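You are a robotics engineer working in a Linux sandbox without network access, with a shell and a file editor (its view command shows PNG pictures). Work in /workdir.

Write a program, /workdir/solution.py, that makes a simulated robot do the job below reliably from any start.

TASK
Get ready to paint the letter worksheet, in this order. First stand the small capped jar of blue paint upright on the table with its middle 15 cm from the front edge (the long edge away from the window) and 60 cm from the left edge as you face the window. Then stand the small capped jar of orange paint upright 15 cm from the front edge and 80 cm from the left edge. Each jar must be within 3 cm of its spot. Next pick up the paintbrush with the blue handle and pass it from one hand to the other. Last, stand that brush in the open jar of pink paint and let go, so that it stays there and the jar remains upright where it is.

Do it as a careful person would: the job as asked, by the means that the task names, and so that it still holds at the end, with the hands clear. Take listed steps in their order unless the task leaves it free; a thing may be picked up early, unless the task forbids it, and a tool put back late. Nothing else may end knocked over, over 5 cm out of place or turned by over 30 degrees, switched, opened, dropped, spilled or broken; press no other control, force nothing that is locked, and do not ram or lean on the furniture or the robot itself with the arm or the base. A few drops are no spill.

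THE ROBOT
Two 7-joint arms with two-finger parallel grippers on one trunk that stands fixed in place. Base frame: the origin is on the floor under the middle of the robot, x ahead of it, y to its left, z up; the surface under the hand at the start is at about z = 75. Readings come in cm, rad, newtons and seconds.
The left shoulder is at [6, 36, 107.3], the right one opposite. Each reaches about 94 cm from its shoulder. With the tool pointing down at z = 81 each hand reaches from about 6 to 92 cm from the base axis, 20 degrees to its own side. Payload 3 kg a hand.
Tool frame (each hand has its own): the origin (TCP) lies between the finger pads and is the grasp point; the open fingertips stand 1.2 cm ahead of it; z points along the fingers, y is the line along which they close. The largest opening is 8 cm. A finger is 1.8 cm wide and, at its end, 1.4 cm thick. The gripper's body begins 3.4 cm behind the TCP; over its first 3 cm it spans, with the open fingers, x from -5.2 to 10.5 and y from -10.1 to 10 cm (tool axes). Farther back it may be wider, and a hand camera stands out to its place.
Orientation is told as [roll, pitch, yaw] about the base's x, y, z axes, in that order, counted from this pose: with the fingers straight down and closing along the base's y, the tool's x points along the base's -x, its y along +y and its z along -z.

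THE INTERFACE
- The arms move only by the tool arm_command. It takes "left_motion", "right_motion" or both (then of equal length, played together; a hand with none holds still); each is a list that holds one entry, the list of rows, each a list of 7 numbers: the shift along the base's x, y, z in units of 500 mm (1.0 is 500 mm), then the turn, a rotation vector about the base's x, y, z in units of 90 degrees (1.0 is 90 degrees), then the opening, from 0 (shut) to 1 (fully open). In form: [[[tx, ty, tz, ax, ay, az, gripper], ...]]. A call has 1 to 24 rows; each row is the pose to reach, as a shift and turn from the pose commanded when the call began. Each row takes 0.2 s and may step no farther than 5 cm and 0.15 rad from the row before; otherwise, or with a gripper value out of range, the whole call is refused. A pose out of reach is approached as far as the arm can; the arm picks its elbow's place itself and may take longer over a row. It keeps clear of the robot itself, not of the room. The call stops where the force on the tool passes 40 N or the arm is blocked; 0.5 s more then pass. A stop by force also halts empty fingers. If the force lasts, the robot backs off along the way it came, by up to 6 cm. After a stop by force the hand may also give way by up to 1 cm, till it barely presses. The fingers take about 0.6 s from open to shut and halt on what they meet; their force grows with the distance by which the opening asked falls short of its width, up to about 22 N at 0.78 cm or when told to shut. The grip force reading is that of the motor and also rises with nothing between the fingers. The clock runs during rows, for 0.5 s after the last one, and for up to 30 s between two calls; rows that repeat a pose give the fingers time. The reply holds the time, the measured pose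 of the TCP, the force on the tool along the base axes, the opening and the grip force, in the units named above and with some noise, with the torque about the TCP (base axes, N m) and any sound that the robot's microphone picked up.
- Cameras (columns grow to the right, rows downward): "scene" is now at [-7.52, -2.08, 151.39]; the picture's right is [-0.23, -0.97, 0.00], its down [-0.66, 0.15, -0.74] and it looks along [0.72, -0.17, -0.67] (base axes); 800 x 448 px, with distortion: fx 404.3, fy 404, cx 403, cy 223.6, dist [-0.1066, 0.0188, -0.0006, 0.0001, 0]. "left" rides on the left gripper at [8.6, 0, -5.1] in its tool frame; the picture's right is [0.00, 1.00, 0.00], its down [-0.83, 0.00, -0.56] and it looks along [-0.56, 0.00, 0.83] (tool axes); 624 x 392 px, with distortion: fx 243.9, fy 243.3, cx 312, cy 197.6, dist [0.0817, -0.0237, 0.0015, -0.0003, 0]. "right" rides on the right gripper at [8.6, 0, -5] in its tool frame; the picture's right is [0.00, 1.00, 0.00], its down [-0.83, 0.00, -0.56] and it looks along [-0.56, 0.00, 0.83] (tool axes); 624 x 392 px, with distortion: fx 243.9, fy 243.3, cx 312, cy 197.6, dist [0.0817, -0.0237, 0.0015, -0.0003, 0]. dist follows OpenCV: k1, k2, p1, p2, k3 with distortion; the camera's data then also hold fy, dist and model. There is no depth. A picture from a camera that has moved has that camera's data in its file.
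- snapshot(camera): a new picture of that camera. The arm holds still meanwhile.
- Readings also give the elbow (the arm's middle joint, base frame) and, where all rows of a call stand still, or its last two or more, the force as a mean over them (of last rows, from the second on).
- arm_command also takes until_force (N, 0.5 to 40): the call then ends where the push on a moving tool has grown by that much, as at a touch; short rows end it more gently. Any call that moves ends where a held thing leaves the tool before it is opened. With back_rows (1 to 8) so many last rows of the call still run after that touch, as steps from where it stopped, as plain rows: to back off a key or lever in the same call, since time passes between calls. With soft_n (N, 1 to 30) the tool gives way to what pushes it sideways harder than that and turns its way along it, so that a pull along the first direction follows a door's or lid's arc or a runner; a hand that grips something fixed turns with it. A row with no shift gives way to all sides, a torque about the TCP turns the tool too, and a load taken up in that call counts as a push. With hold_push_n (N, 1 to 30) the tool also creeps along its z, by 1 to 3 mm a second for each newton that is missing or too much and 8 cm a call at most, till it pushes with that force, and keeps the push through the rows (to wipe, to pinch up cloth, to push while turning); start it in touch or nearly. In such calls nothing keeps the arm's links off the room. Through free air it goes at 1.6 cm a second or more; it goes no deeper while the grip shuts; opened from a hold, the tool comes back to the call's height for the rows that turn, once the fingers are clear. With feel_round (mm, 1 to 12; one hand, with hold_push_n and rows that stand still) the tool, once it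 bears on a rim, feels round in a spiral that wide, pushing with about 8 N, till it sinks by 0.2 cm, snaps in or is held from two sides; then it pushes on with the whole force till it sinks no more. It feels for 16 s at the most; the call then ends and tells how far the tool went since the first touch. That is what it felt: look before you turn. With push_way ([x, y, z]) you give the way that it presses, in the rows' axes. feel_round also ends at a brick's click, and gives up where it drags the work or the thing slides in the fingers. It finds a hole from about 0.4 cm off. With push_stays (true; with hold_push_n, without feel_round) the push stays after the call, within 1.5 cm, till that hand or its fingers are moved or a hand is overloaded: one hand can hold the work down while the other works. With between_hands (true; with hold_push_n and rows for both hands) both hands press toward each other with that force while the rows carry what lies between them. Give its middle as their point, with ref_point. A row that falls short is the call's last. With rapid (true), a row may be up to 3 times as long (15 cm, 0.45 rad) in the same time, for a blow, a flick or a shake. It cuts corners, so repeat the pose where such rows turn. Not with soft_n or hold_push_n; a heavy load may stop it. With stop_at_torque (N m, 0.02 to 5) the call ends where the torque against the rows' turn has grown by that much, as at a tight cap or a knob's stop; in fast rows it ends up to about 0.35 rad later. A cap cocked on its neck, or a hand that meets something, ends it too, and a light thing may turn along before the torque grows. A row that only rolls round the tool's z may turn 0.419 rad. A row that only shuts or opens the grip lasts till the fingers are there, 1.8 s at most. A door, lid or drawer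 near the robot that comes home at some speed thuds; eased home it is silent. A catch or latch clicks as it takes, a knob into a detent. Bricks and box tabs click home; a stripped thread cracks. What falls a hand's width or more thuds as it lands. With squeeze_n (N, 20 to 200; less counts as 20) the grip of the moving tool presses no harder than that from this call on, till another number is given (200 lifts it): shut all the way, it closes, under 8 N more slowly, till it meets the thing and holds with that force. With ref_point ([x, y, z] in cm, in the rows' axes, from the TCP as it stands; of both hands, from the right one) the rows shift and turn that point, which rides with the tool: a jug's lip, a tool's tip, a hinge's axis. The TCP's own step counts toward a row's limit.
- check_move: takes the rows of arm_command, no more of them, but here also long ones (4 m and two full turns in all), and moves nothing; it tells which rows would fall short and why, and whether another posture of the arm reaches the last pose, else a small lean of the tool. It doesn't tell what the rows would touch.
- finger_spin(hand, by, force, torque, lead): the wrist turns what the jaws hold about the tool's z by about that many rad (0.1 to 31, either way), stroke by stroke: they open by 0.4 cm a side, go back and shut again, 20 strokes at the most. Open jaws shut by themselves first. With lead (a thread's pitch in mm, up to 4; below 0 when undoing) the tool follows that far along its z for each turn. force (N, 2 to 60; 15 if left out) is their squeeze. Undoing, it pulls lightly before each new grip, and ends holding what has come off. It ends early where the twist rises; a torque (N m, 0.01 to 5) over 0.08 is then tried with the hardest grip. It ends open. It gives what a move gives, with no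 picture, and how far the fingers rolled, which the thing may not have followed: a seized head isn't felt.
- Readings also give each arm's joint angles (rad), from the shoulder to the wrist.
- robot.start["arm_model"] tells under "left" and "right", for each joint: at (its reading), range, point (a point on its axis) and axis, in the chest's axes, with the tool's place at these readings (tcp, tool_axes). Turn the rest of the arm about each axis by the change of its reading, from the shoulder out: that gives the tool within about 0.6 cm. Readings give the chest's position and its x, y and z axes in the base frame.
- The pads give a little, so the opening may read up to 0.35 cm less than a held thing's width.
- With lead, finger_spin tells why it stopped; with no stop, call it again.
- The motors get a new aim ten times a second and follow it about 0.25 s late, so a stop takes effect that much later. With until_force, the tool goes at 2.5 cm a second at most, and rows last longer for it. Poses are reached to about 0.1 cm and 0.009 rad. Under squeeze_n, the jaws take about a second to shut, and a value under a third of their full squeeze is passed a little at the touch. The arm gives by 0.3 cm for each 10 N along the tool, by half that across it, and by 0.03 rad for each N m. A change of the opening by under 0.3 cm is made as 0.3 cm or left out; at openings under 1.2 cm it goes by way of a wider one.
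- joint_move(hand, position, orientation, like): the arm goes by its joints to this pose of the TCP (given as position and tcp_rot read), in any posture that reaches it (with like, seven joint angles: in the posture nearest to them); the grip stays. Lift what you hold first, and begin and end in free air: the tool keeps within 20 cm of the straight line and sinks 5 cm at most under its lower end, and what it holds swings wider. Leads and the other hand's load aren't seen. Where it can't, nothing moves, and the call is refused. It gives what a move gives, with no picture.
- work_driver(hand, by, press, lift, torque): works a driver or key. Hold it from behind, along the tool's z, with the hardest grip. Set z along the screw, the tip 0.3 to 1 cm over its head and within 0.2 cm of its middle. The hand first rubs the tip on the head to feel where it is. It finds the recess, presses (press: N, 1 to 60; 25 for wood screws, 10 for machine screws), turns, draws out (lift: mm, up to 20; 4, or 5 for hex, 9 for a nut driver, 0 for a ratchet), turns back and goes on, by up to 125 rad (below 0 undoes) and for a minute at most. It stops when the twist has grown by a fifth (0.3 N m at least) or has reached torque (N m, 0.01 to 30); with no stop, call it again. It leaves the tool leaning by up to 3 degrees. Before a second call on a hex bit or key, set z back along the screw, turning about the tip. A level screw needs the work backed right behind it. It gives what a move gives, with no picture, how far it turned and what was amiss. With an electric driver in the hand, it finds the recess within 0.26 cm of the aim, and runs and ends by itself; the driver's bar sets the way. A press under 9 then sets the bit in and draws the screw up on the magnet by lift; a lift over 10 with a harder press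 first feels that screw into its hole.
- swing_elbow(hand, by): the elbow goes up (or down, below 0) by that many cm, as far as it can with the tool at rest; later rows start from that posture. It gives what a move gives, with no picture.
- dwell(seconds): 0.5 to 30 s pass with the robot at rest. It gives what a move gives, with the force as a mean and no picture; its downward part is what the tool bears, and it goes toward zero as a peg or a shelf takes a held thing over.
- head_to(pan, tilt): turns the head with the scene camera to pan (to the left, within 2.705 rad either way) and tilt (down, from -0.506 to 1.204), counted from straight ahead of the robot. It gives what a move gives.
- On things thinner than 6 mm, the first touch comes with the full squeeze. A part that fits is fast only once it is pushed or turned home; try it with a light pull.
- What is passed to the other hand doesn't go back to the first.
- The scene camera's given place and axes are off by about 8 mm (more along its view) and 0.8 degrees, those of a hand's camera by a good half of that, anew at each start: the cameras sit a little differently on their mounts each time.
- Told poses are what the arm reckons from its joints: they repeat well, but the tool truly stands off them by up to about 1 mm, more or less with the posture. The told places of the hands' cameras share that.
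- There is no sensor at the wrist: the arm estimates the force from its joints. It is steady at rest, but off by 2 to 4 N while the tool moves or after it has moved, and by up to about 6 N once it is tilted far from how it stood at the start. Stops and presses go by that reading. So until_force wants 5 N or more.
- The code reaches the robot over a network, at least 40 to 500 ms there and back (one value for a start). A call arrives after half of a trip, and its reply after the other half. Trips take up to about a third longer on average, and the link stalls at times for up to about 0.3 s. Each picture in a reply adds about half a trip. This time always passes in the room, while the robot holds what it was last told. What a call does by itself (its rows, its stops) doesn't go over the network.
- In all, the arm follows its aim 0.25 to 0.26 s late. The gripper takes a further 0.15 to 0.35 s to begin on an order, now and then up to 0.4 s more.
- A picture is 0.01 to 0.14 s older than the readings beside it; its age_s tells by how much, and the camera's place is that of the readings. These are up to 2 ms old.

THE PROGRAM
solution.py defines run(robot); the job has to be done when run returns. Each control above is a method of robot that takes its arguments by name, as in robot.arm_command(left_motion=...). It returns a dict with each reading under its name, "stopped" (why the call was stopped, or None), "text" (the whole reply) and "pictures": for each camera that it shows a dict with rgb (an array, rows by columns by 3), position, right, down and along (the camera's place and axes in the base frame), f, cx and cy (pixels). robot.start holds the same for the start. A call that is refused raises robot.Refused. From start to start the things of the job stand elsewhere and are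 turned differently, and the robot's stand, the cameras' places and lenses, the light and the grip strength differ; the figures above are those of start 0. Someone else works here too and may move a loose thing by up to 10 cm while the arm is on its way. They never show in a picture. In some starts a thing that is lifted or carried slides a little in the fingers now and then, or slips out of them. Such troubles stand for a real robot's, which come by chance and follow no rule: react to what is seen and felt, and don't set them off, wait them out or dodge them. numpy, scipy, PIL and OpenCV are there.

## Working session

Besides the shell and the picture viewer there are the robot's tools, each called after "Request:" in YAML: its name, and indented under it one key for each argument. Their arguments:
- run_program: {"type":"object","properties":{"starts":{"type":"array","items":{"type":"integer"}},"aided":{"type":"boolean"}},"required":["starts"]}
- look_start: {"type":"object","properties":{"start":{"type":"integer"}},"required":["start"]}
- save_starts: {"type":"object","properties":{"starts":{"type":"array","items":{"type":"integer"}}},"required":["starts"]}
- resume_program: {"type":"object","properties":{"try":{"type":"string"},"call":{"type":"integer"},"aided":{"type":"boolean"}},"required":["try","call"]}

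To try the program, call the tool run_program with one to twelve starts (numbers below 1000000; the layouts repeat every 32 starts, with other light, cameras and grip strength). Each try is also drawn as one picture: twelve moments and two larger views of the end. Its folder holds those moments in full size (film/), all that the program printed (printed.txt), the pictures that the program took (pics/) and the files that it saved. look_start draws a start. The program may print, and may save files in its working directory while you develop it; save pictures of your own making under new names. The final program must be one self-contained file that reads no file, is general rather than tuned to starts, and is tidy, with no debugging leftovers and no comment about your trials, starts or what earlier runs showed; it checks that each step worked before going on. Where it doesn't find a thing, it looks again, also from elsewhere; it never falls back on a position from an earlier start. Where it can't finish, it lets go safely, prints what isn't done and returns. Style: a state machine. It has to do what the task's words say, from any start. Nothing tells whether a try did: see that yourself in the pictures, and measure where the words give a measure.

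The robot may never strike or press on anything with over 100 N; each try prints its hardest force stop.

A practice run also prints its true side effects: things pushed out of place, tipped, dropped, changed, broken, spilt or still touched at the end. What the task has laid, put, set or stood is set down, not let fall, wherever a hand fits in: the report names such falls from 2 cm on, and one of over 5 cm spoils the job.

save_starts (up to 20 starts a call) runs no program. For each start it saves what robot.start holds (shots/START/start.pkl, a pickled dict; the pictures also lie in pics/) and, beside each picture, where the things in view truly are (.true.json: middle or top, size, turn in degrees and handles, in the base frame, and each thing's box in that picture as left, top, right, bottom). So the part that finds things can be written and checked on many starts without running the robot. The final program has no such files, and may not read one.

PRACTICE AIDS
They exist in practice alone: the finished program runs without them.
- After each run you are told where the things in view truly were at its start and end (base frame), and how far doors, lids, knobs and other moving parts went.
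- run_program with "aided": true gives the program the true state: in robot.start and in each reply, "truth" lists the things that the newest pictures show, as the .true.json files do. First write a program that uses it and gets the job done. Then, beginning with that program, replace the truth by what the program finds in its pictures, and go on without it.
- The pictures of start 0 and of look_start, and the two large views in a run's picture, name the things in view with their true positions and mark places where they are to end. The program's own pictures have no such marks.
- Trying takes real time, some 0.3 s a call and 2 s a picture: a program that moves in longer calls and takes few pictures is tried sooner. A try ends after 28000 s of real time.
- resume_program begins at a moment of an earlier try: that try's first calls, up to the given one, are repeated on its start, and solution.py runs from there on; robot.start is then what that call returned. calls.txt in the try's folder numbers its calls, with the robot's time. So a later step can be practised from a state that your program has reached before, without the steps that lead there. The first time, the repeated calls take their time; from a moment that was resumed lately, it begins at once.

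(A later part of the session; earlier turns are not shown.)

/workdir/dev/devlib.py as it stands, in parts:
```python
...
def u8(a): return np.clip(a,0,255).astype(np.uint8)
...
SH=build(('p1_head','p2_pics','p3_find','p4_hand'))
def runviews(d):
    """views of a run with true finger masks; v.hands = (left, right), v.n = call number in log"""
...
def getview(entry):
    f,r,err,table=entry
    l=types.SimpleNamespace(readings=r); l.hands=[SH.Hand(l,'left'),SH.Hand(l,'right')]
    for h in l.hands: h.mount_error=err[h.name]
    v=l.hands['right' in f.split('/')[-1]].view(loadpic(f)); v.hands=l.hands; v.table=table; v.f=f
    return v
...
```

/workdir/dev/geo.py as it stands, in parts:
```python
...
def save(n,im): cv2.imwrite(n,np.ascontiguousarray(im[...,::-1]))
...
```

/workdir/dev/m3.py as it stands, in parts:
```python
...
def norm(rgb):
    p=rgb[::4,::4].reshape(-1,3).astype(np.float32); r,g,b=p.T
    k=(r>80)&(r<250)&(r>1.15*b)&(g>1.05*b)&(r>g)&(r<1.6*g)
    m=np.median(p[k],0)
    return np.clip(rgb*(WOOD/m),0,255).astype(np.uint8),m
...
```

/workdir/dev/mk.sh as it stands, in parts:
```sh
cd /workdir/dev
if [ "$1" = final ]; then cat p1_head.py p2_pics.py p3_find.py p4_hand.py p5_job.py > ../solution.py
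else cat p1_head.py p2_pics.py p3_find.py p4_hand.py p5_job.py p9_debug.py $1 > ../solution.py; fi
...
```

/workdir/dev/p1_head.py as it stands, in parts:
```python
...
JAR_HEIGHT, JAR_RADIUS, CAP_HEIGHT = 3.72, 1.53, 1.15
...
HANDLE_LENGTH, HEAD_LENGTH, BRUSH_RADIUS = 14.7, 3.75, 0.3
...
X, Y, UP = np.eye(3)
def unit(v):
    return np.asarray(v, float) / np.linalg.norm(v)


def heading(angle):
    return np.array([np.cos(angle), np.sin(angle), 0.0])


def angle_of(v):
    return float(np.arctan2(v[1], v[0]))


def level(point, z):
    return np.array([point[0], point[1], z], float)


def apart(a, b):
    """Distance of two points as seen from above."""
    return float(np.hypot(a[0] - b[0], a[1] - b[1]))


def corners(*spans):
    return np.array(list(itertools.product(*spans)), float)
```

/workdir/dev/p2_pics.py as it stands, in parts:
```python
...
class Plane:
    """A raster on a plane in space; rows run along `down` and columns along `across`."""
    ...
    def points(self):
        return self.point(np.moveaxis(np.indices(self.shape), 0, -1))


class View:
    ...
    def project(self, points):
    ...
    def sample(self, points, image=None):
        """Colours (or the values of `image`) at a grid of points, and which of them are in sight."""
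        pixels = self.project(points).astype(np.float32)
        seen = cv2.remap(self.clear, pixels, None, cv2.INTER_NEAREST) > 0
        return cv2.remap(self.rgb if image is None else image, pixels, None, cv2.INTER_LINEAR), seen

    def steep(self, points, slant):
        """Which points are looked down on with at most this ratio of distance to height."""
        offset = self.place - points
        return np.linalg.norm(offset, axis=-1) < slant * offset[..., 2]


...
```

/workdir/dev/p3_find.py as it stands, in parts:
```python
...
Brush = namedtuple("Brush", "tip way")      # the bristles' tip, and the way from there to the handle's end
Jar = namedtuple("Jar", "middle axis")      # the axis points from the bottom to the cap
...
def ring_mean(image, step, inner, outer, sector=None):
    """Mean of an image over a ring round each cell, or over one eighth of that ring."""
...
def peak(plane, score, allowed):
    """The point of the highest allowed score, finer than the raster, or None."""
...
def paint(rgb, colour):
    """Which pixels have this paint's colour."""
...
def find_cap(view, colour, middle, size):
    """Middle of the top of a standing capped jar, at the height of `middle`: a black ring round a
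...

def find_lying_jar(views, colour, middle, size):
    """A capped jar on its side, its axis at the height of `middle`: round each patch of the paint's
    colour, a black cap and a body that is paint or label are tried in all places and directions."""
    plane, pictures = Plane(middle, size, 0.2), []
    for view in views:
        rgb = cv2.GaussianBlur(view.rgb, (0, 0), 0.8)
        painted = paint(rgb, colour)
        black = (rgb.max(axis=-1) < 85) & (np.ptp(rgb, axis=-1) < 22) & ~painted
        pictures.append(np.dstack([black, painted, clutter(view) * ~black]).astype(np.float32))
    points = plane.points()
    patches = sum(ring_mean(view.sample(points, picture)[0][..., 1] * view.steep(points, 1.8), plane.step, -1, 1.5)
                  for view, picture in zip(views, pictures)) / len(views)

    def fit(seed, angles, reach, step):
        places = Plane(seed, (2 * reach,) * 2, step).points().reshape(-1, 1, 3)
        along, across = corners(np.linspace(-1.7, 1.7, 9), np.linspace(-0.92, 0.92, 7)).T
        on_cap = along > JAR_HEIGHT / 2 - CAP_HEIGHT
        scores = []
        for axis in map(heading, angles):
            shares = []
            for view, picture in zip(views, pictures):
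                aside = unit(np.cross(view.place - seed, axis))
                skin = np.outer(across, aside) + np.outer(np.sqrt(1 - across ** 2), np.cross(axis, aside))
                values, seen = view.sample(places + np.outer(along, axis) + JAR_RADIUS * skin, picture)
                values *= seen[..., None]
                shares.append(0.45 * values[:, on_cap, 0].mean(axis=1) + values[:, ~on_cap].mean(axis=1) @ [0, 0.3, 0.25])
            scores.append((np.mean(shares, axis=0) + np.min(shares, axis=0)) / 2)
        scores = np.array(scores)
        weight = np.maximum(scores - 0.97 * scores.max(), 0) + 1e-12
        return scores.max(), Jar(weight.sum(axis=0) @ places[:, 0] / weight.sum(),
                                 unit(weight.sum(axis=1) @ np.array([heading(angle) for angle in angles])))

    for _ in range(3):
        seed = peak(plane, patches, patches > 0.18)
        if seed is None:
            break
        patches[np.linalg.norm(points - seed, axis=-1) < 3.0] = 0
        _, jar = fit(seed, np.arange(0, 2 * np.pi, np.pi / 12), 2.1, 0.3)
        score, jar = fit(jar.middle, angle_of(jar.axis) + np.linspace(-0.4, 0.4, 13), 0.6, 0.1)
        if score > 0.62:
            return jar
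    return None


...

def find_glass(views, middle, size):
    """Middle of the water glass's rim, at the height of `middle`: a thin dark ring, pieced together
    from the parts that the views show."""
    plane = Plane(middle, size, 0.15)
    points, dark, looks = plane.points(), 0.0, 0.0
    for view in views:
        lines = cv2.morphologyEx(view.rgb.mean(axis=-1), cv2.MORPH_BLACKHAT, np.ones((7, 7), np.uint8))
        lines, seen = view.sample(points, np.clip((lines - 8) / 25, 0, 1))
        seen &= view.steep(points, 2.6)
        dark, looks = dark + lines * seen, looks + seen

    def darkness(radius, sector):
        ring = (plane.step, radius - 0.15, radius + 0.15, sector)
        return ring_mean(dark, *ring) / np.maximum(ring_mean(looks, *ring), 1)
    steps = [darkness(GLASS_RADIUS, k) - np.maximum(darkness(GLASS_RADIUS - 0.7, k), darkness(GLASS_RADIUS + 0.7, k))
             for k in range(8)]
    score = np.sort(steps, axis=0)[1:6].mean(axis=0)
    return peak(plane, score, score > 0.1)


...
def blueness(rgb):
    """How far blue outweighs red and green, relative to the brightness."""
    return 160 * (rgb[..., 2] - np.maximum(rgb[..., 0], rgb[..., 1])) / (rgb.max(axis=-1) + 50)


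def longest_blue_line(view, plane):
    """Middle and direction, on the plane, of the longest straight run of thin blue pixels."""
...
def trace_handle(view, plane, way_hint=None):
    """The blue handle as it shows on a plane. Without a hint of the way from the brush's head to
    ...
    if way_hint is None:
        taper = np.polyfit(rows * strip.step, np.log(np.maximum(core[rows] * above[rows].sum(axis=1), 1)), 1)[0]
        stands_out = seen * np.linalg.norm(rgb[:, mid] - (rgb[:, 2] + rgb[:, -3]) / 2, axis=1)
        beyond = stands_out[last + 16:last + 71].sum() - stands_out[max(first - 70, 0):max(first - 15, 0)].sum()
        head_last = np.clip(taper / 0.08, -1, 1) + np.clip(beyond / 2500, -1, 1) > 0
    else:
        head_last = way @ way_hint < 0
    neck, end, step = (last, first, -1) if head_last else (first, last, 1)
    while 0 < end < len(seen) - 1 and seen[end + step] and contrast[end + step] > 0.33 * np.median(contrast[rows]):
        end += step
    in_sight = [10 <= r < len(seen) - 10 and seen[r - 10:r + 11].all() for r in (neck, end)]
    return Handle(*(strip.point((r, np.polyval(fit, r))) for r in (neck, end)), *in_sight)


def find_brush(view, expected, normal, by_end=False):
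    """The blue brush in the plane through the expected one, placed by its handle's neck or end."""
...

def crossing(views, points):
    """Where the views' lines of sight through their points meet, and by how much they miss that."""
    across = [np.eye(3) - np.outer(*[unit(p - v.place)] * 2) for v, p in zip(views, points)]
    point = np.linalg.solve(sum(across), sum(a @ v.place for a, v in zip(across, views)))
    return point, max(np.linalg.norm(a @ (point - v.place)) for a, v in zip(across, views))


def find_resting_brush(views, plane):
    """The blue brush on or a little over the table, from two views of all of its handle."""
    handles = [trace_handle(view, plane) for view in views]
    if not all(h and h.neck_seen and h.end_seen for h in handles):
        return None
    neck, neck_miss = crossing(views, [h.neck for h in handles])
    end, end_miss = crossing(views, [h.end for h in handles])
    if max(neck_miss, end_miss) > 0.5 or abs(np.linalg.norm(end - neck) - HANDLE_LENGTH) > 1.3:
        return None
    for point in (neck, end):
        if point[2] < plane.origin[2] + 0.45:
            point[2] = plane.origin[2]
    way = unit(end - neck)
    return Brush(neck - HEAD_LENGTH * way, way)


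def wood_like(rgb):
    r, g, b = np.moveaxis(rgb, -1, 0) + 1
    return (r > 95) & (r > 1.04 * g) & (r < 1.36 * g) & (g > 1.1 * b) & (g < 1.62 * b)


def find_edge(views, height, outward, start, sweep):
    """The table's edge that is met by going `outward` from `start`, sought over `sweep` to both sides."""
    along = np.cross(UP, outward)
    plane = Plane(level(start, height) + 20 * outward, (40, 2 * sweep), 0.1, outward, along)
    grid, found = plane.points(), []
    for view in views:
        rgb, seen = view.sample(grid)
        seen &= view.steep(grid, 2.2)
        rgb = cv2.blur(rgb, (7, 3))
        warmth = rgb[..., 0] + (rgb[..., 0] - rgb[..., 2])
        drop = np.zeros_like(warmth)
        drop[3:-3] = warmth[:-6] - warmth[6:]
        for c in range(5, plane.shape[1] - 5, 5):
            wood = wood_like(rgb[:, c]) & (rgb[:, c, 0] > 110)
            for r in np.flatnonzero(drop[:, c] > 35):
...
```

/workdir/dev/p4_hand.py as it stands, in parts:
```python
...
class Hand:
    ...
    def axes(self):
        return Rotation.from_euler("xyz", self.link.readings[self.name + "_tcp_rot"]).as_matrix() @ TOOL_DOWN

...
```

View /tmp/z.png

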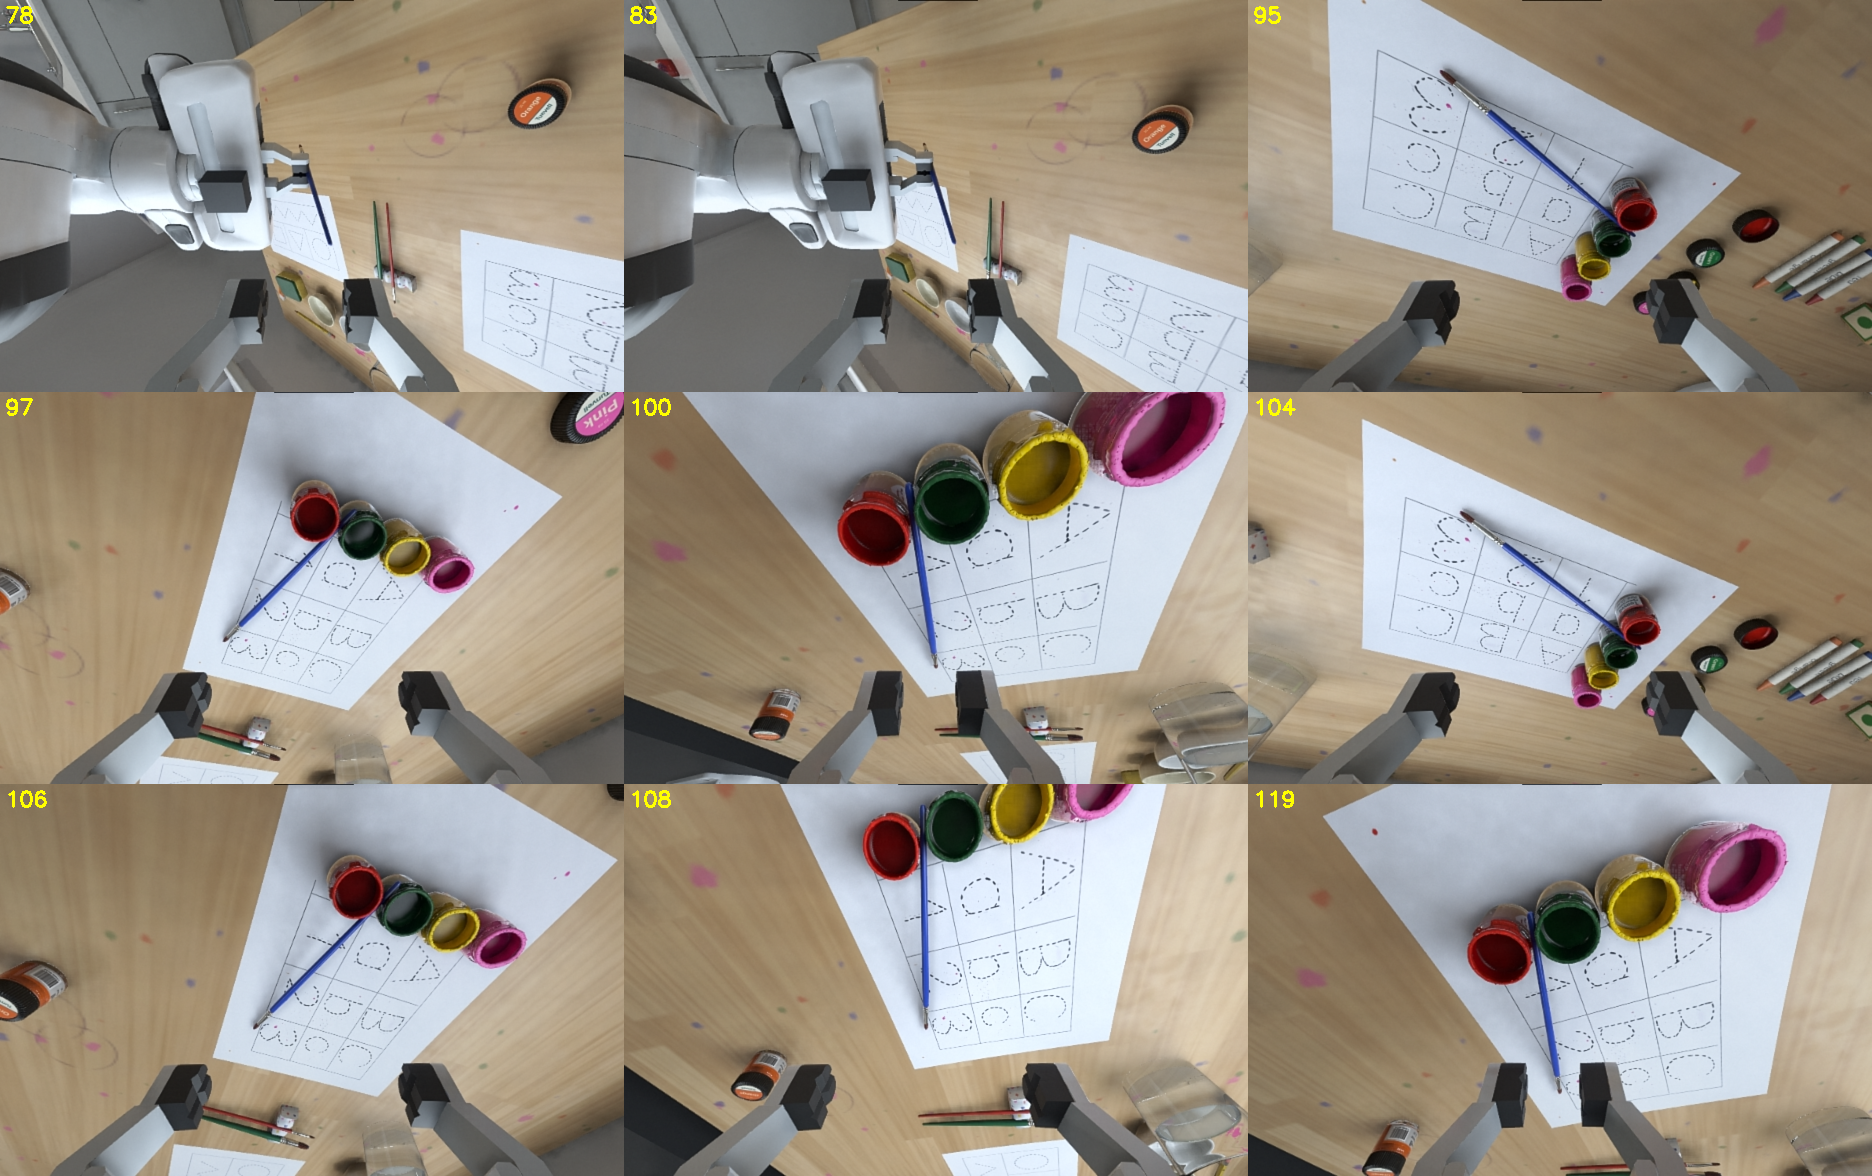

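```bash
cd /workdir/dev; tail -30 ../runs/009_start3/log.txt | cut -c1-150 | head -5; grep -n "snapshot\|!!" ../runs/009_start3/log.txt | sed -n 10,30p | cut -c1-100 | tr '\n' ' '; cat > lj.py <<'E'
from devlib import *
def crop(v,p,n=45,k=4):
    c=v.project(p).astype(int); im=cv2.copyMakeBorder(u8(v.rgb),100,100,100,100,0)
    c=np.clip(c,-50,[660,430])+100
    return cv2.resize(im[c[1]-n:c[1]+n,c[0]-n:c[0]+n],None,fx=k,fy=k,interpolation=cv2.INTER_CUBIC)
if __name__=='__main__':
    R=runviews('../runs/011_start24')
    ims=[crop(getview(R[n]),np.array([58,6.1,76.5])) for n in (36,38,40,42,44)]
    ims2=[crop(getview(R[n]),np.array([67.2,5.6,76.8])) for n in (36,38,40,42,29)]
    save(np.vstack([np.hstack(ims),np.hstack(ims2)]),'/tmp/z.png')
E
sed -n 1,40p geo.py; python3 lj.py
```

```text
179 left t 400.8 [ 43.27 -22.98  99.01] gap 7.99 F [1.2, 0.8, -0.4] q [ 1.42  0.59 -0.52  1.52  0.32  1.11  1.35] None []
180 snapshot {'camera': 'left'}
181 left t 406.4 [44.81 32.99 99.01] gap 7.99 F [2.2, -0.1, 0.6] q [ 0.85 -0.5  -0.79  2.66 -0.45  0.9   1.9 ] None []
182 snapshot {'camera': 'left'}
!! find_jar the blue jar is not to be found
27:24 snapshot {'camera': 'left'} 29:26 snapshot {'camera': 'left'} 36:29 snapshot {'camera': 'left'} 42:!! set_down_jar the left hand lost the blue jar 47:36 snapshot {'camera': 'left'} 49:38 snapshot {'camera': 'left'} 51:40 snapshot {'camera': 'left'} 53:42 snapshot {'camera': 'left'} 55:44 snapshot {'camera': 'left'} 57:46 snapshot {'camera': 'left'} 59:48 snapshot {'camera': 'left'} 61:50 snapshot {'camera': 'left'} 63:52 snapshot {'camera': 'left'} 65:54 snapshot {'camera': 'left'} 67:56 snapshot {'camera': 'left'} 69:58 snapshot {'camera': 'left'} 71:60 snapshot {'camera': 'left'} 73:62 snapshot {'camera': 'left'} 74:!! find_jar the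 blue jar is not to be found 78:64 snapshot {'camera': 'left'} 80:66 snapshot {'camera': 'left'} import numpy as np, cv2, pickle, json
class Cam:
    def __init__(s,p):
        s.rgb=p.get('rgb'); s.c=np.array(p['position'],float)
        s.R=np.array([p['right'],p['down'],p['along']],float)
        s.K=np.array([[p['f'],0,p['cx']],[0,p.get('fy',p['f']),p['cy']],[0,0,1.]])
        s.d=np.array(p.get('dist',[0]*5),float)
    def proj(s,P):
        P=np.asarray(P,float); q=(P-s.c)@s.R.T
        z=np.maximum(q[...,2],1e-6);x=q[...,0]/z;y=q[...,1]/z
        k1,k2,p1,p2,k3=s.d; r2=x*x+y*y; bad=(r2>3.2)|(q[...,2]<=0)
        g=1+k1*r2+k2*r2*r2+k3*r2**3
        xd=x*g+2*p1*x*y+p2*(r2+2*x*x); yd=y*g+p1*(r2+2*y*y)+2*p2*x*y
        uv=np.stack([xd*s.K[0,0]+s.K[0,2],yd*s.K[1,1]+s.K[1,2]],-1); uv[bad]=-1e4
        return uv
    def ray(s,uv):
        uv=np.asarray(uv,float); sh=uv.shape[:-1]
        n=cv2.undistortPointsIter(uv.reshape(-1,1,2),s.K,s.d,None,None,(3,50,1e-9)).reshape(-1,2)
        r=np.c_[n,np.ones(len(n))]@s.R
        return (r/np.linalg.norm(r,axis=1,keepdims=True)).reshape(sh+(3,))
    def onz(s,uv,z):
        r=s.ray(uv); return s.c+r*((z-s.c[2])/r[...,2])[...,None]
    def top(s,z,x0,x1,y0,y1,res):
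        xs=np.arange(x1,x0,-res);ys=np.arange(y1,y0,-res)
        X,Y=np.meshgrid(xs,ys,indexing='ij')
        uv=s.proj(np.stack([X,Y,np.full_like(X,z)],-1)).astype(np.float32)
        return cv2.remap(s.rgb,uv[...,0],uv[...,1],cv2.INTER_CUBIC)
def load(i): return pickle.load(open(f'/workdir/shots/{i}/start.pkl','rb'))
def loadpic(path):
    p=json.load(open(path[:-4]+'.json')); p['rgb']=cv2.imread(path)[...,::-1].copy(); return p
def save(n,im): cv2.imwrite(n,np.ascontiguousarray(im[...,::-1]))
def tri(cams,uvs):
    A=np.zeros((3,3));b=np.zeros(3)
    for c,u in zip(cams,uvs):
        r=c.ray(np.array(u,float));M=np.eye(3)-np.outer(r,r);A+=M;b+=M@c.c
    return np.linalg.solve(A,b)Traceback (most recent call last):
  File "/workdir/dev/lj.py", line 10, in <module>
    save(np.vstack([np.hstack(ims),np.hstack(ims2)]),'/tmp/z.png')
    ~~~~^^^^^^^^^^^^^^^^^^^^^^^^^^^^^^^^^^^^^^^^^^^^^^^^^^^^^^^^^^
  File "/workdir/dev/geo.py", line 31, in save
    def save(n,im): cv2.imwrite(n,np.ascontiguousarray(im[...,::-1]))
                                                       ~~^^^^^^^^^^
TypeError: string indices must be integers, not 'tuple'
```

```bash
cd /workdir/dev; grep -n "" ../runs/009_start3/log.txt | sed -n 28,34p | cut -c1-120; cat > lj.py <<'E'
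from devlib import *
def crop(v,p,n=45,k=4):
    c=v.project(p).astype(int); im=cv2.copyMakeBorder(u8(v.rgb),100,100,100,100,0)
    c=np.clip(c,-50,[660,430])+100
    return cv2.resize(im[c[1]-n:c[1]+n,c[0]-n:c[0]+n],None,fx=k,fy=k,interpolation=cv2.INTER_CUBIC)
if __name__=='__main__':
    R=runviews('../runs/011_start24')
    ims=[crop(getview(R[n]),np.array([58,6.1,76.5])) for n in (36,38,40,42,44)]
    ims2=[crop(getview(R[n]),np.array([67.2,5.6,76.8])) for n in (36,38,40,42,29)]
    R=runviews('../runs/009_start3')
    vs=[getview(R[n]) for n in (36,38,40,42,44)]
    j=SH.find_lying_jar(vs[:2],'blue',np.array([60,5,76.53]),(30,30)); print(j)
    ims3=[crop(v,j.middle) for v in vs]
    save('/tmp/z.png',np.vstack([np.hstack(ims),np.hstack(ims3),np.hstack(ims2)]))
E
python3 lj.py
```

```text
28:25 left t 77.7 [65.94  9.31 87.91] gap 7.99 F [0.7, -1.1, -0.1] q [ 0.38  0.56  0.04  1.79 -0.03  0.8  -0.69] None []
29:26 snapshot {'camera': 'left'}
30:{'blue jar': array([66.9 ,  7.39, 78.71]), 'orange jar': array([72.12,  5.63, 78.71]), 'pink jar': array([78.87, 13.6
31:>> pick_jar
32:>> choose_grasp
33:[66.9   7.39 77.59] -0.89 [0. 0.] 4.6 0.02 room 0.52
34:27 left t 80.3 [66.86  7.32 85.64] gap 4.61 F [0.0, 0.0, -0.2] q [ 0.44  0.64  0.    1.72  0.    0.78 -0.45] None []
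Jar(middle=array([65.95, 11.58, 76.53]), axis=array([0.71, 0.7 , 0.  ]))
```

View /tmp/z.png

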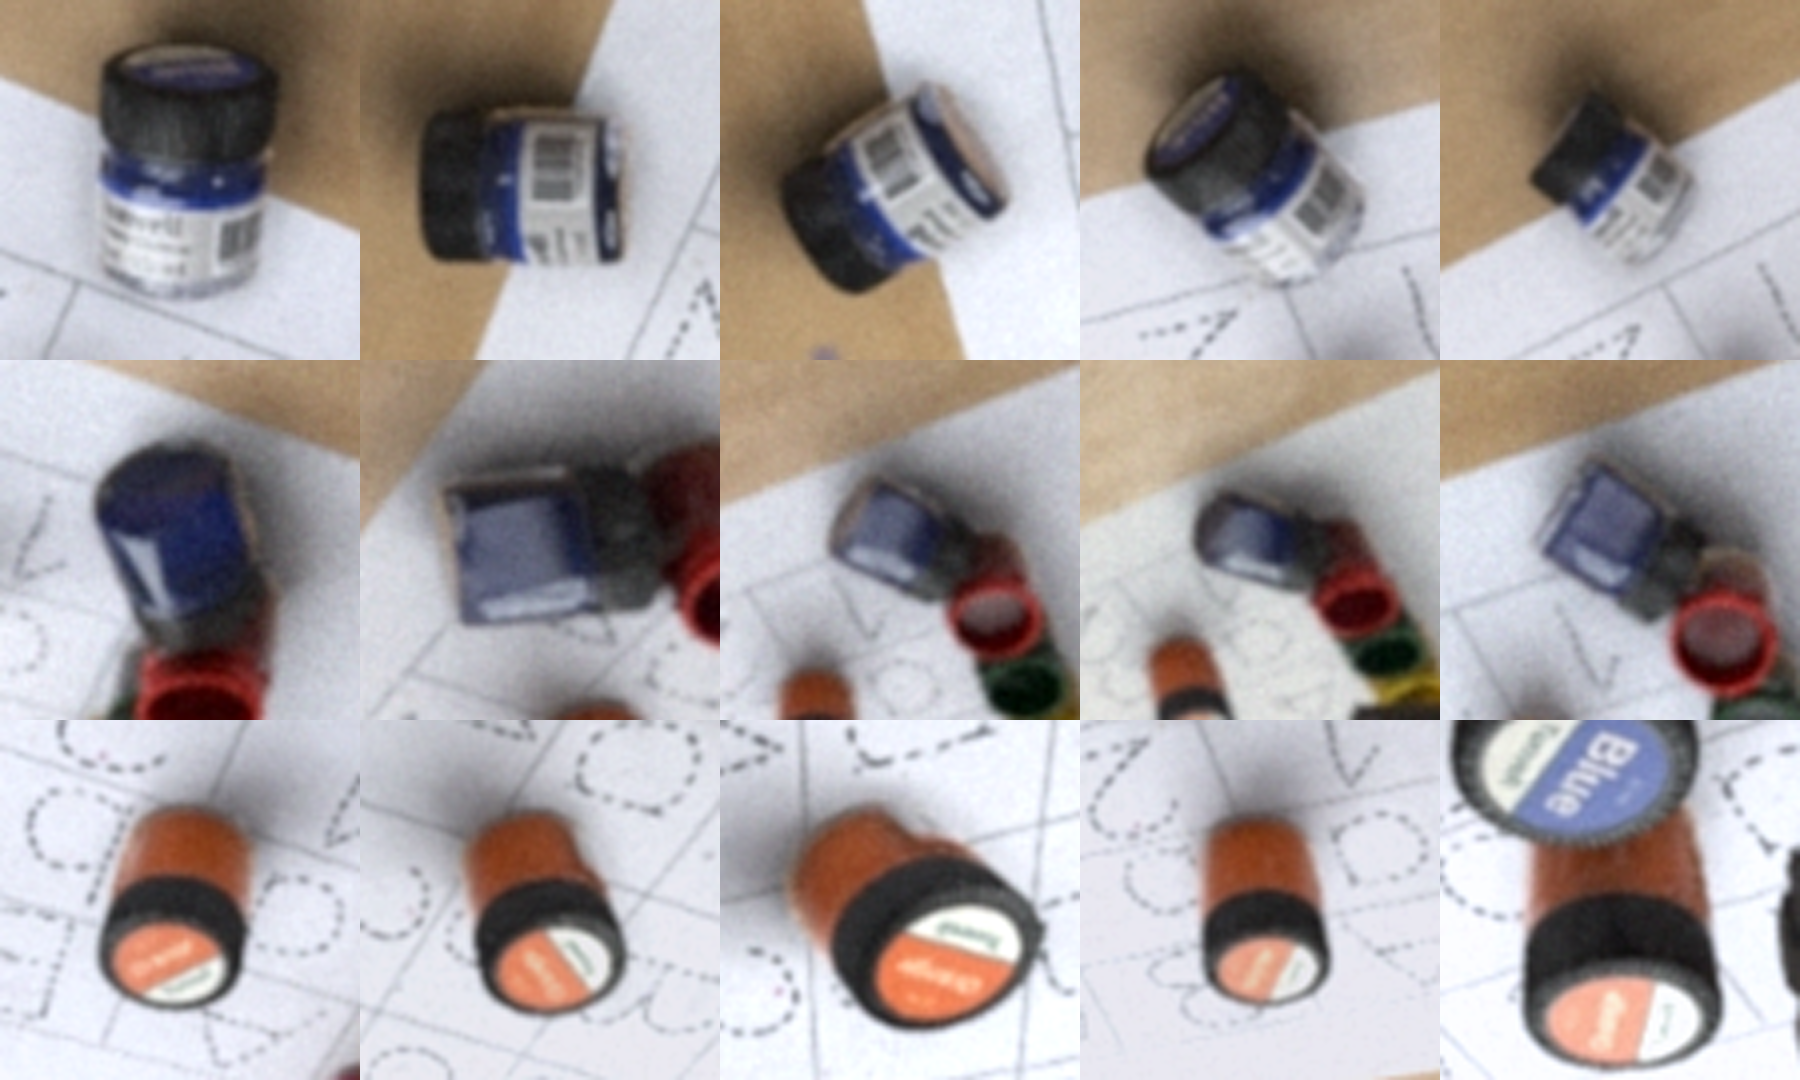

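```bash
cd /workdir/dev; cat reg_held.py; cat /tmp/reg.py; cat > t4.py <<'E'
from devlib import *
R=runviews('../runs/011_start20')
outs=[]
for n in (78,83):
    v=getview(R[n]); h=v.hands[1]
    held=SH.Brush(np.array([7.5,0,0.89]),np.array([-1.,0,0]))
    exp=SH.Brush(h.place+h.axes@held.tip,h.axes@held.way)
    normal=h.axes[:,1]
    across=SH.unit(np.cross(normal,exp.way))
    plane=SH.Plane(exp.tip+11*exp.way,(36,30),0.07,exp.way,across)
    rgb,seen=v.sample(plane.points())
    b=SH.blueness(rgb)
    outs.append(np.hstack([u8(rgb*seen[...,None]),u8(np.dstack([b*5+60]*3))]))
    print(SH.longest_blue_line(v,plane)); hd=SH.trace_handle(v,plane,exp.way); print(hd)
    br=SH.find_brush(v,exp,normal,True); print(br)
    if br: print(np.linalg.norm(np.cross(br.tip-h.place,br.way)))
save('/tmp/z.png',np.hstack(outs))
E
python3 t4.py
```

```text
import sys,re
from devlib import *
S=SH
def arr(t): return [np.array([float(x) for x in m.split(',')]) for m in re.findall(r'array\(\[([^\]]*)\]',t)]
for d in sorted(sum([glob.glob('/workdir/runs/'+a) for a in sys.argv[1:]],[])):
    E=runviews(d); L=open(d+'/log.txt').read().split('\n'); out=[]
    for i,l in enumerate(L):
        if l!='>> measure_held': continue
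        n=int(L[i+1].split()[0]); v=getview(E[n]); left='left' in L[i+1]; H=v.hands[1 if left else 0]
        if L[i+2].startswith('Brush'): tip,way=arr(L[i+2]); way=S.unit(way)
        elif left: tip,way=np.array([7.5,0,.9]),-S.X
        else: tip,way=np.array([0,0,16.2]),-S.UP
        b=S.find_brush(v,S.Brush(H.place+H.axes@tip,H.axes@way),H.axes[:,1],left)
        out.append(('' if L[i+2].startswith('Brush') else '*')+('NONE' if b is None else '%.1f,%.1f'%tuple(((b.tip-H.place)@H.axes)[[0,2]])))
    print(d[14:],' | '.join(out))
import sys; sys.path.insert(0,'/workdir/dev')
from devlib import *
np.set_printoptions(precision=2,suppress=True)
cal=pickle.load(open('/workdir/dev/cal005.pkl','rb'))
for k in cal:
    print(k[-7:],end=" ")
    d=k if str(k).startswith('/') or str(k).startswith('..') else f'/workdir/runs/005_start{k}'
    V=views(d); x=cal[k]; e={"left":x[:6],"right":x[6:12]}
    for v in V: v.correct(e[v.camera])
    out=[]
    for v in V:
        h=S.trace_handle(v,S.Plane((60,0,75.3),(70,100),.1))
        if h: out.append('(%.1f,%.1f|%.1f%s%s)'%(h.neck[0],h.neck[1],np.linalg.norm(h.end-h.neck),'' if h.neck_seen else 'n','' if h.end_seen else 'e'))
        else: out.append('-')
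    print(' '.join(out))
(array([ 47.72, -14.44,  92.05]), array([0.24, 0.77, 0.59]))
Handle(neck=array([ 46.52, -18.31,  89.08]), end=array([49.42, -8.98, 96.21]), neck_seen=np.False_, end_seen=np.False_)
None
(array([ 47.  , -14.58,  91.96]), array([0.15, 0.79, 0.6 ]))
Handle(neck=array([ 46.33, -18.18,  89.18]), end=array([ 47.78, -10.35,  95.14]), neck_seen=np.False_, end_seen=np.True_)
Brush(tip=array([ 45.1 , -24.87,  84.08]), way=array([0.15, 0.79, 0.6 ]))
0.939812154954509
```

View /tmp/z.png

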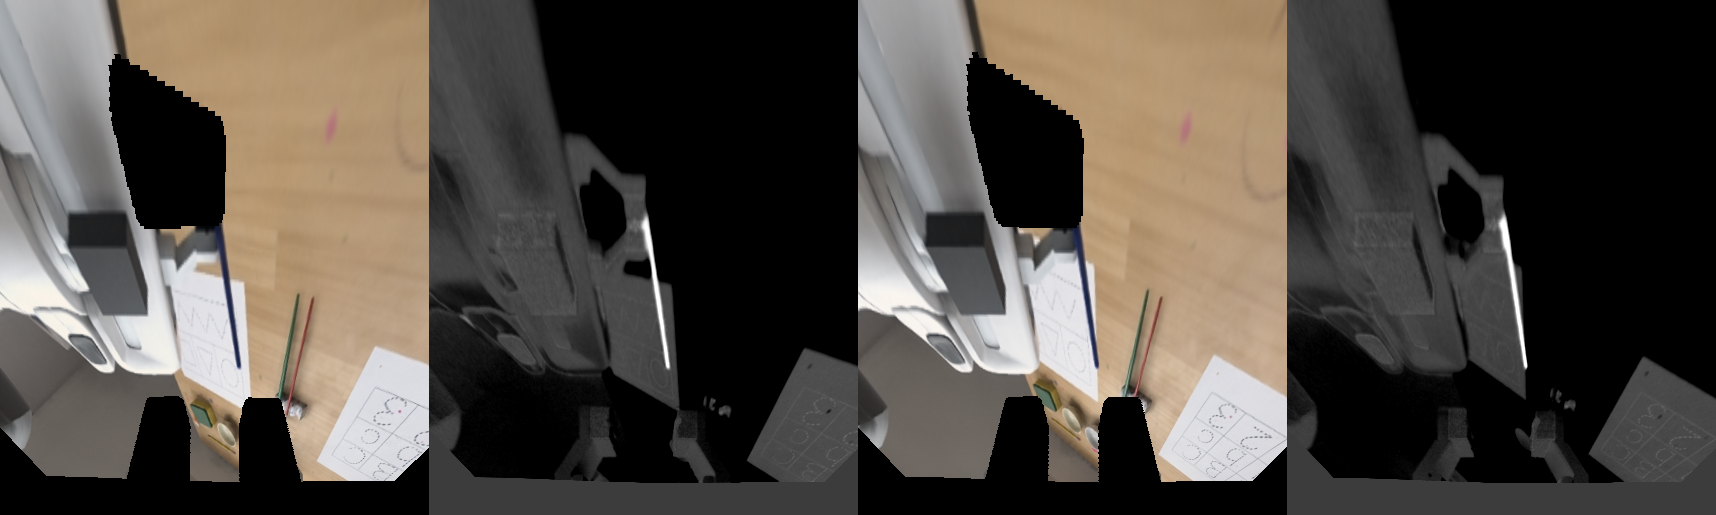

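```bash
cd /workdir/dev; mkdir -p old; cp p*.py old/; python3 - <<'E'
import re
s=open('p3_find.py').read()
a=s.index('def find_lying_jar'); b=s.index('def find_glass')
s=s[:a]+'''def find_lying_jar(views, colour, middle, size):
    """A capped jar on its side, its axis at the height of `middle`. Round each patch of the paint's colour,
    a black cap, a shoulder of paint and a body that hides the wood are tried in all places and directions."""
    plane, pictures = Plane(middle, size, 0.2), []
    for view in views:
        rgb = cv2.GaussianBlur(view.rgb, (0, 0), 0.7)
        painted = paint(rgb, colour)
        black = (rgb.max(axis=-1) < 95) & (np.ptp(rgb, axis=-1) < 18) & ~painted
        pictures.append(np.dstack([black, painted, ~black & ~wood_like(rgb)]).astype(np.float32))
    points, patches = plane.points(), 1.0
    for view, picture in zip(views, pictures):
        values = view.sample(points, picture)[0] * view.steep(points, 1.8)[..., None]
        black, painted = (ring_mean(values[..., k], plane.step, -1, 2.0) for k in (0, 1))
        patches = np.minimum(patches, np.minimum(black, painted))
    zones = ((0.85, 1.3, 1.7), (0.1, 0.3, 0.5), (-1.6, -1.0, -0.4))
    along, across = corners(np.ravel(zones), np.linspace(-0.95, 0.95, 9)).T

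    def fit(seed, angles, reach, step):
        places = Plane(seed, (2 * reach,) * 2, step).points().reshape(-1, 1, 3)
        axes, scores = np.array([heading(angle) for angle in angles]), []
        for axis in axes:
            shares = []
            for view, picture in zip(views, pictures):
                aside = unit(np.cross(view.place - seed, axis))
                skin = np.outer(across, aside) + np.outer(np.sqrt(1 - across ** 2), np.cross(axis, aside))
                values, seen = view.sample(places + np.outer(along, axis) + JAR_RADIUS * skin, picture)
                values = (values * seen[..., None]).reshape(len(places), 3, -1, 3).mean(axis=2)
                cap, shoulder, body = (values[:, k, k] for k in range(3))
                shares.append(np.sqrt(cap * shoulder) * (0.6 + 0.4 * body))
            scores.append((np.mean(shares, axis=0) + np.min(shares, axis=0)) / 2)
        scores = np.array(scores)
        weight = np.maximum(scores - 0.96 * scores.max(), 0) + 1e-12
        return scores.max(), Jar(weight.sum(axis=0) @ places[:, 0] / weight.sum(), unit(weight.sum(axis=1) @ axes))

    for _ in range(3):
        seed = peak(plane, patches, patches > 0.07)
        if seed is None:
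            break
        patches[np.linalg.norm(points - seed, axis=-1) < 3.0] = 0
        _, jar = fit(seed, np.arange(0, 2 * np.pi, np.pi / 12), 2.5, 0.25)
        score, jar = fit(jar.middle, angle_of(jar.axis) + np.linspace(-0.4, 0.4, 13), 0.6, 0.1)
        if score > 0.5:
            return jar
    return None


def find_capped_jar(views, colour, middle, size):
    """A capped jar on the table at `middle`. It stands if two views agree on its cap at the proper height."""
    caps = [find_cap(view, colour, middle + JAR_HEIGHT * UP, size) for view in views]
    for a, b in itertools.combinations([cap for cap in caps[::-1] if cap is not None], 2):
        if apart(a, b) < 0.5:
            return Jar((a + b) / 2 - JAR_HEIGHT / 2 * UP, UP)
    return find_lying_jar(views, colour, middle + JAR_RADIUS * UP, size) if len(views) > 2 else None


'''+s[b:]
a=s.index('def crossing'); b=s.index('def wood_like')
s=s[:a]+'''def find_resting_brush(views, plane):
    """The blue brush, on the table or propped on something, fitted to how three views show its handle."""
    handles = [trace_handle(view, plane) for view in views]
    if len(handles) < 3 or None in handles:
        return None
    hint = sum(unit(handle.end - handle.neck) for handle in handles)
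    handles = [trace_handle(view, plane, hint) for view in views]
    places = np.array([view.place for view in views])[:, None]
    shown, whole = np.array([handle[:2] for handle in handles]), np.array([handle[2:] for handle in handles])
    rays = (shown - places) / np.linalg.norm(shown - places, axis=-1, keepdims=True)

    def misses(ends):
        """By how much the lines of sight miss the handle, and its ends along it."""
        normals = np.cross(rays, ends[1] - ends[0])
        normals /= np.linalg.norm(normals, axis=-1, keepdims=True)
        return ((ends - places) * normals).sum(axis=-1), ((ends - places) * np.cross(normals, rays)).sum(axis=-1)

    def residuals(x):
        aside, along = misses(x.reshape(2, 3))
        return np.r_[aside.ravel() / 0.08, along[whole] / 0.3, (np.linalg.norm(x[3:] - x[:3]) - HANDLE_LENGTH) / 0.1]

    fit = shown.mean(axis=0).ravel()
    for loss in ("soft_l1", "cauchy"):
        fit = least_squares(residuals, fit, loss=loss).x
    ends = fit.reshape(2, 3)
    aside, along = misses(ends)
    heights = ends[:, 2] - plane.origin[2]
    if abs(aside).max() > 0.3 or (whole & (abs(along) < 0.6)).sum() < 3 or heights.min() < -0.8:
        return None
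    ends[:, 2] -= heights if heights.max() < 0.45 else np.minimum(heights, 0)
    way = unit(ends[1] - ends[0])
    return Brush(ends[0] - HEAD_LENGTH * way, way)


'''+s[b:]
s=s.replace('''    while 0 < end < len(seen) - 1 and seen[end + step] and contrast[end + step] > 0.33 * np.median(contrast[rows]):
        end += step
''','''    ridge = seen * (core - ground.max(axis=1))
    while 0 < end < len(seen) - 1 and ridge[end + step] > 0.33 * np.median(contrast[rows]):
        end += step
''')
open('p3_find.py','w').write(s)
E
cat > t4.py <<'E'
from devlib import *
S=SH
for d,mid in (('011_start24',(58,6.1)),('009_start3',(65.9,11.6))):
    R=runviews('../runs/'+d); ns=[n for n in R if 36<=n<=66]
    V=[getview(R[n]) for n in ns]
    t=time.time(); print(d,S.find_lying_jar(V[:2],'blue',np.array([*mid,76.53]),(18,18)),S.find_lying_jar(V[:3],'blue',np.array([*mid,76.53]),(18,18)),time.time()-t)
    for n,v in zip(ns,V):
        t=time.time(); print(n,[S.find_lying_jar([v],c,S.level(v.place,76.53),(80,80)) for c in ('blue','orange')],round(time.time()-t,1))
R=runviews('../runs/011_start20')
for ns in ((95,97,100),(95,97,108),(104,106,108),(104,106,110),(106,108,110)):
    V=[getview(R[n]) for n in ns]
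    b=S.find_resting_brush(V,S.Plane((63,6,75.3),(40,40),.07)); print(ns,b, b and b.tip+9.2*b.way)
E
python3 t4.py; python3 t4.py >/dev/null; python3 reg_held.py '011_*'
```

```text
011_start24 Jar(middle=array([57.83,  6.02, 76.53]), axis=array([-0.95, -0.32,  0.  ])) Jar(middle=array([57.86,  6.01, 76.53]), axis=array([-0.94, -0.34,  0.  ])) 0.5645415782928467
36 [Jar(middle=array([57.77,  5.94, 76.53]), axis=array([-0.95, -0.31,  0.  ])), Jar(middle=array([67.91,  5.55, 76.53]), axis=array([-0.99, -0.15,  0.  ]))] 0.3
38 [Jar(middle=array([57.88,  5.98, 76.53]), axis=array([-0.94, -0.35,  0.  ])), Jar(middle=array([65.31,  7.  , 76.53]), axis=array([ 0.74, -0.68,  0.  ]))] 0.3
40 [Jar(middle=array([57.87,  5.98, 76.53]), axis=array([-0.94, -0.35,  0.  ])), Jar(middle=array([65.48,  7.23, 76.53]), axis=array([ 0.64, -0.77,  0.  ]))] 0.3
42 [Jar(middle=array([57.73,  5.95, 76.53]), axis=array([-0.95, -0.3 ,  0.  ])), Jar(middle=array([64.83,  6.06, 76.53]), axis=array([ 0.98, -0.21,  0.  ]))] 0.3
44 [Jar(middle=array([57.82,  5.89, 76.53]), axis=array([-0.94, -0.35,  0.  ])), None] 0.4
46 [Jar(middle=array([57.7 ,  6.  , 76.53]), axis=array([-0.95, -0.32,  0.  ])), Jar(middle=array([65.19,  6.74, 76.53]), axis=array([ 0.92, -0.39,  0.  ]))] 0.3
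48 [Jar(middle=array([57.94,  5.9 , 76.53]), axis=array([-0.94, -0.35,  0.  ])), None] 0.4
50 [None, Jar(middle=array([67.54,  5.64, 76.53]), axis=array([-0.7 , -0.72,  0.  ]))] 0.2
52 [None, None] 0.2
54 [Jar(middle=array([57.79,  6.1 , 76.53]), axis=array([-0.95, -0.32,  0.  ])), None] 0.2
56 [Jar(middle=array([57.81,  5.85, 76.53]), axis=array([-0.93, -0.36,  0.  ])), Jar(middle=array([67.48,  5.83, 76.53]), axis=array([-0.79, -0.61,  0.  ]))] 0.3
58 [Jar(middle=array([57.78,  5.96, 76.53]), axis=array([-0.97, -0.25,  0.  ])), None] 0.3
60 [None, None] 0.3
62 [Jar(middle=array([57.77,  5.76, 76.53]), axis=array([-0.95, -0.32,  0.  ])), None] 0.3
64 [None, None] 0.3
66 [None, None] 0.1
009_start3 Jar(middle=array([66.12, 11.4 , 76.53]), axis=array([0.54, 0.84, 0.  ])) Jar(middle=array([66.07, 11.4 , 76.53]), axis=array([0.48, 0.88, 0.  ])) 0.5947203636169434
36 [Jar(middle=array([66.04, 11.37, 76.53]), axis=array([0.64, 0.77, 0.  ])), None] 0.2
38 [Jar(middle=array([66.01, 11.49, 76.53]), axis=array([0.62, 0.78, 0.  ])), None] 0.2
40 [Jar(middle=array([65.84, 11.45, 76.53]), axis=array([0.46, 0.89, 0.  ])), Jar(middle=array([70.03,  6.6 , 76.53]), axis=array([ 0.88, -0.47,  0.  ]))] 0.3
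42 [Jar(middle=array([66.3 , 11.78, 76.53]), axis=array([-0.11,  0.99,  0.  ])), Jar(middle=array([69.99,  6.65, 76.53]), axis=array([ 0.93, -0.37,  0.  ]))] 0.3
44 [Jar(middle=array([65.86, 11.48, 76.53]), axis=array([0.65, 0.76, 0.  ])), Jar(middle=array([70.19,  6.78, 76.53]), axis=array([ 0.82, -0.57,  0.  ]))] 0.3
46 [None, Jar(middle=array([72.93,  5.8 , 76.53]), axis=array([-0.82, -0.57,  0.  ]))] 0.2
48 [None, None] 0.1
50 [Jar(middle=array([65.59, 11.76, 76.53]), axis=array([0.23, 0.97, 0.  ])), None] 0.2
52 [Jar(middle=array([66.01, 11.42, 76.53]), axis=array([0.69, 0.72, 0.  ])), Jar(middle=array([72.67,  5.33, 76.53]), axis=array([-1.  , -0.07,  0.  ]))] 0.3
54 [Jar(middle=array([65.98, 11.29, 76.53]), axis=array([0.67, 0.74, 0.  ])), None] 0.3
56 [Jar(middle=array([65.9 , 11.47, 76.53]), axis=array([0.76, 0.65, 0.  ])), None] 0.3
58 [Jar(middle=array([65.97, 11.42, 76.53]), axis=array([0.8 , 0.61, 0.  ])), None] 0.3
60 [None, None] 0.1
62 [None, None] 0.2
64 [Jar(middle=array([66.39, 11.62, 76.53]), axis=array([-0.01,  1.  ,  0.  ])), Jar(middle=array([69.86,  6.21, 76.53]), axis=array([ 0.96, -0.28,  0.  ]))] 0.3
66 [Jar(middle=array([65.87, 11.48, 76.53]), axis=array([0.63, 0.77, 0.  ])), Jar(middle=array([70.39,  7.06, 76.53]), axis=array([ 0.77, -0.64,  0.  ]))] 0.3
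(95, 97, 100) Brush(tip=array([61.25, -2.98, 75.33]), way=array([0.25, 0.96, 0.14])) [63.55  5.83 76.63]
(95, 97, 108) Brush(tip=array([61.23, -2.98, 75.37]), way=array([0.25, 0.96, 0.14])) [63.53  5.83 76.69]
(104, 106, 108) Brush(tip=array([61.23, -3.06, 75.29]), way=array([0.25, 0.96, 0.15])) [63.52  5.75 76.67]
(104, 106, 110) None None
(106, 108, 110) Brush(tip=array([61.23, -3.08, 75.27]), way=array([0.25, 0.96, 0.15])) [63.52  5.73 76.64]
011_start19 8.3,0.8 | 8.3,0.8 | 0.1,16.3 | -0.0,16.3 | 0.0,16.4
011_start20 *6.9,-0.2 | 7.0,-0.1 | 7.0,-0.1 | -0.0,16.4
011_start22 7.1,0.8 | 7.1,0.9 | 0.1,16.8 | -0.0,16.8 | -0.0,16.8
011_start23 -7.0,0.7 | -7.1,0.7 | -0.1,16.4 | 0.0,16.3 | 0.0,16.2
011_start24 
011_start25 7.5,0.7 | 7.5,0.6 | 0.0,16.0 | 0.0,16.2 | 0.0,16.1
011_start26 7.1,0.8 | 7.1,0.7 | -0.1,16.0 | -0.1,16.3 | -0.1,16.2
011_start27 7.3,0.8 | 7.4,0.8 | 0.2,16.8 | 0.0,16.8 | 0.0,16.9
011_start29 7.2,0.9 | 7.2,0.9 | -0.2,16.4 | -0.3,16.6 | -0.3,16.4
011_start30 7.5,0.7 | 7.5,0.7 | -0.0,17.1 | -0.0,17.2 | -0.0,17.3
011_start31 7.1,0.8 | 7.1,0.8 | -0.0,16.8 | -0.2,16.9 | -0.1,16.9
011_start53 7.4,0.8 | 7.4,0.8 | 0.0,16.7 | 0.0,16.8 | 0.0,16.8
```

```bash
cd /workdir/dev; python3 - <<'E'
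s=open('p3_find.py').read()
s=s.replace('''                cap, shoulder, body = (values[:, k, k] for k in range(3))
                shares.append(np.sqrt(cap * shoulder) * (0.6 + 0.4 * body))
''','''                cap, shoulder, body = values[:, 0, 0], values[:, 1, 1], values[:, 2] @ [0.0, 0.3, 0.2]
                shares.append(np.sqrt(cap * shoulder) * (0.6 + body))
''')
open('p3_find.py','w').write(s)
E
cat >> lj.py <<'E'
E
cat > lj.py <<'E'
from devlib import *
def crop(v,p,n=45,k=4,jar=None):
    c=v.project(p).astype(int); im=cv2.copyMakeBorder(u8(v.rgb),100,100,100,100,0)
    c=np.clip(c,-50,[660,430])
    im=cv2.resize(im[c[1]+100-n:c[1]+100+n,c[0]+100-n:c[0]+100+n],None,fx=k,fy=k,interpolation=cv2.INTER_CUBIC)
    if jar is not None:
        a=np.linspace(0,6.283,30); side=np.cross(jar.axis,SH.UP)
        for t in (-1.86,0.71,1.86):
            P=jar.middle+t*jar.axis+1.53*(np.outer(np.cos(a),side)+np.outer(np.sin(a),SH.UP))
            cv2.polylines(im,[((v.project(P)-c+n+.5)*k).astype(np.int32)],True,(0,255,0),1)
    return im
if __name__=='__main__':
    rows=[]
    for d,mid in (('011_start24',(58,6.1)),('009_start3',(65.9,11.6))):
        R=runviews('../runs/'+d); V=[getview(R[n]) for n in (36,38,40,42,44)]
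        j=SH.find_lying_jar(V[:3],'blue',np.array([*mid,76.53]),(18,18)); print(j)
        rows.append(np.hstack([crop(v,j.middle,jar=j) for v in V]))
    save('/tmp/z.png',np.vstack(rows))
E
python3 lj.py
```

```text
Jar(middle=array([57.82,  6.02, 76.53]), axis=array([-0.95, -0.32,  0.  ]))
Jar(middle=array([65.83, 11.5 , 76.53]), axis=array([0.75, 0.66, 0.  ]))
```

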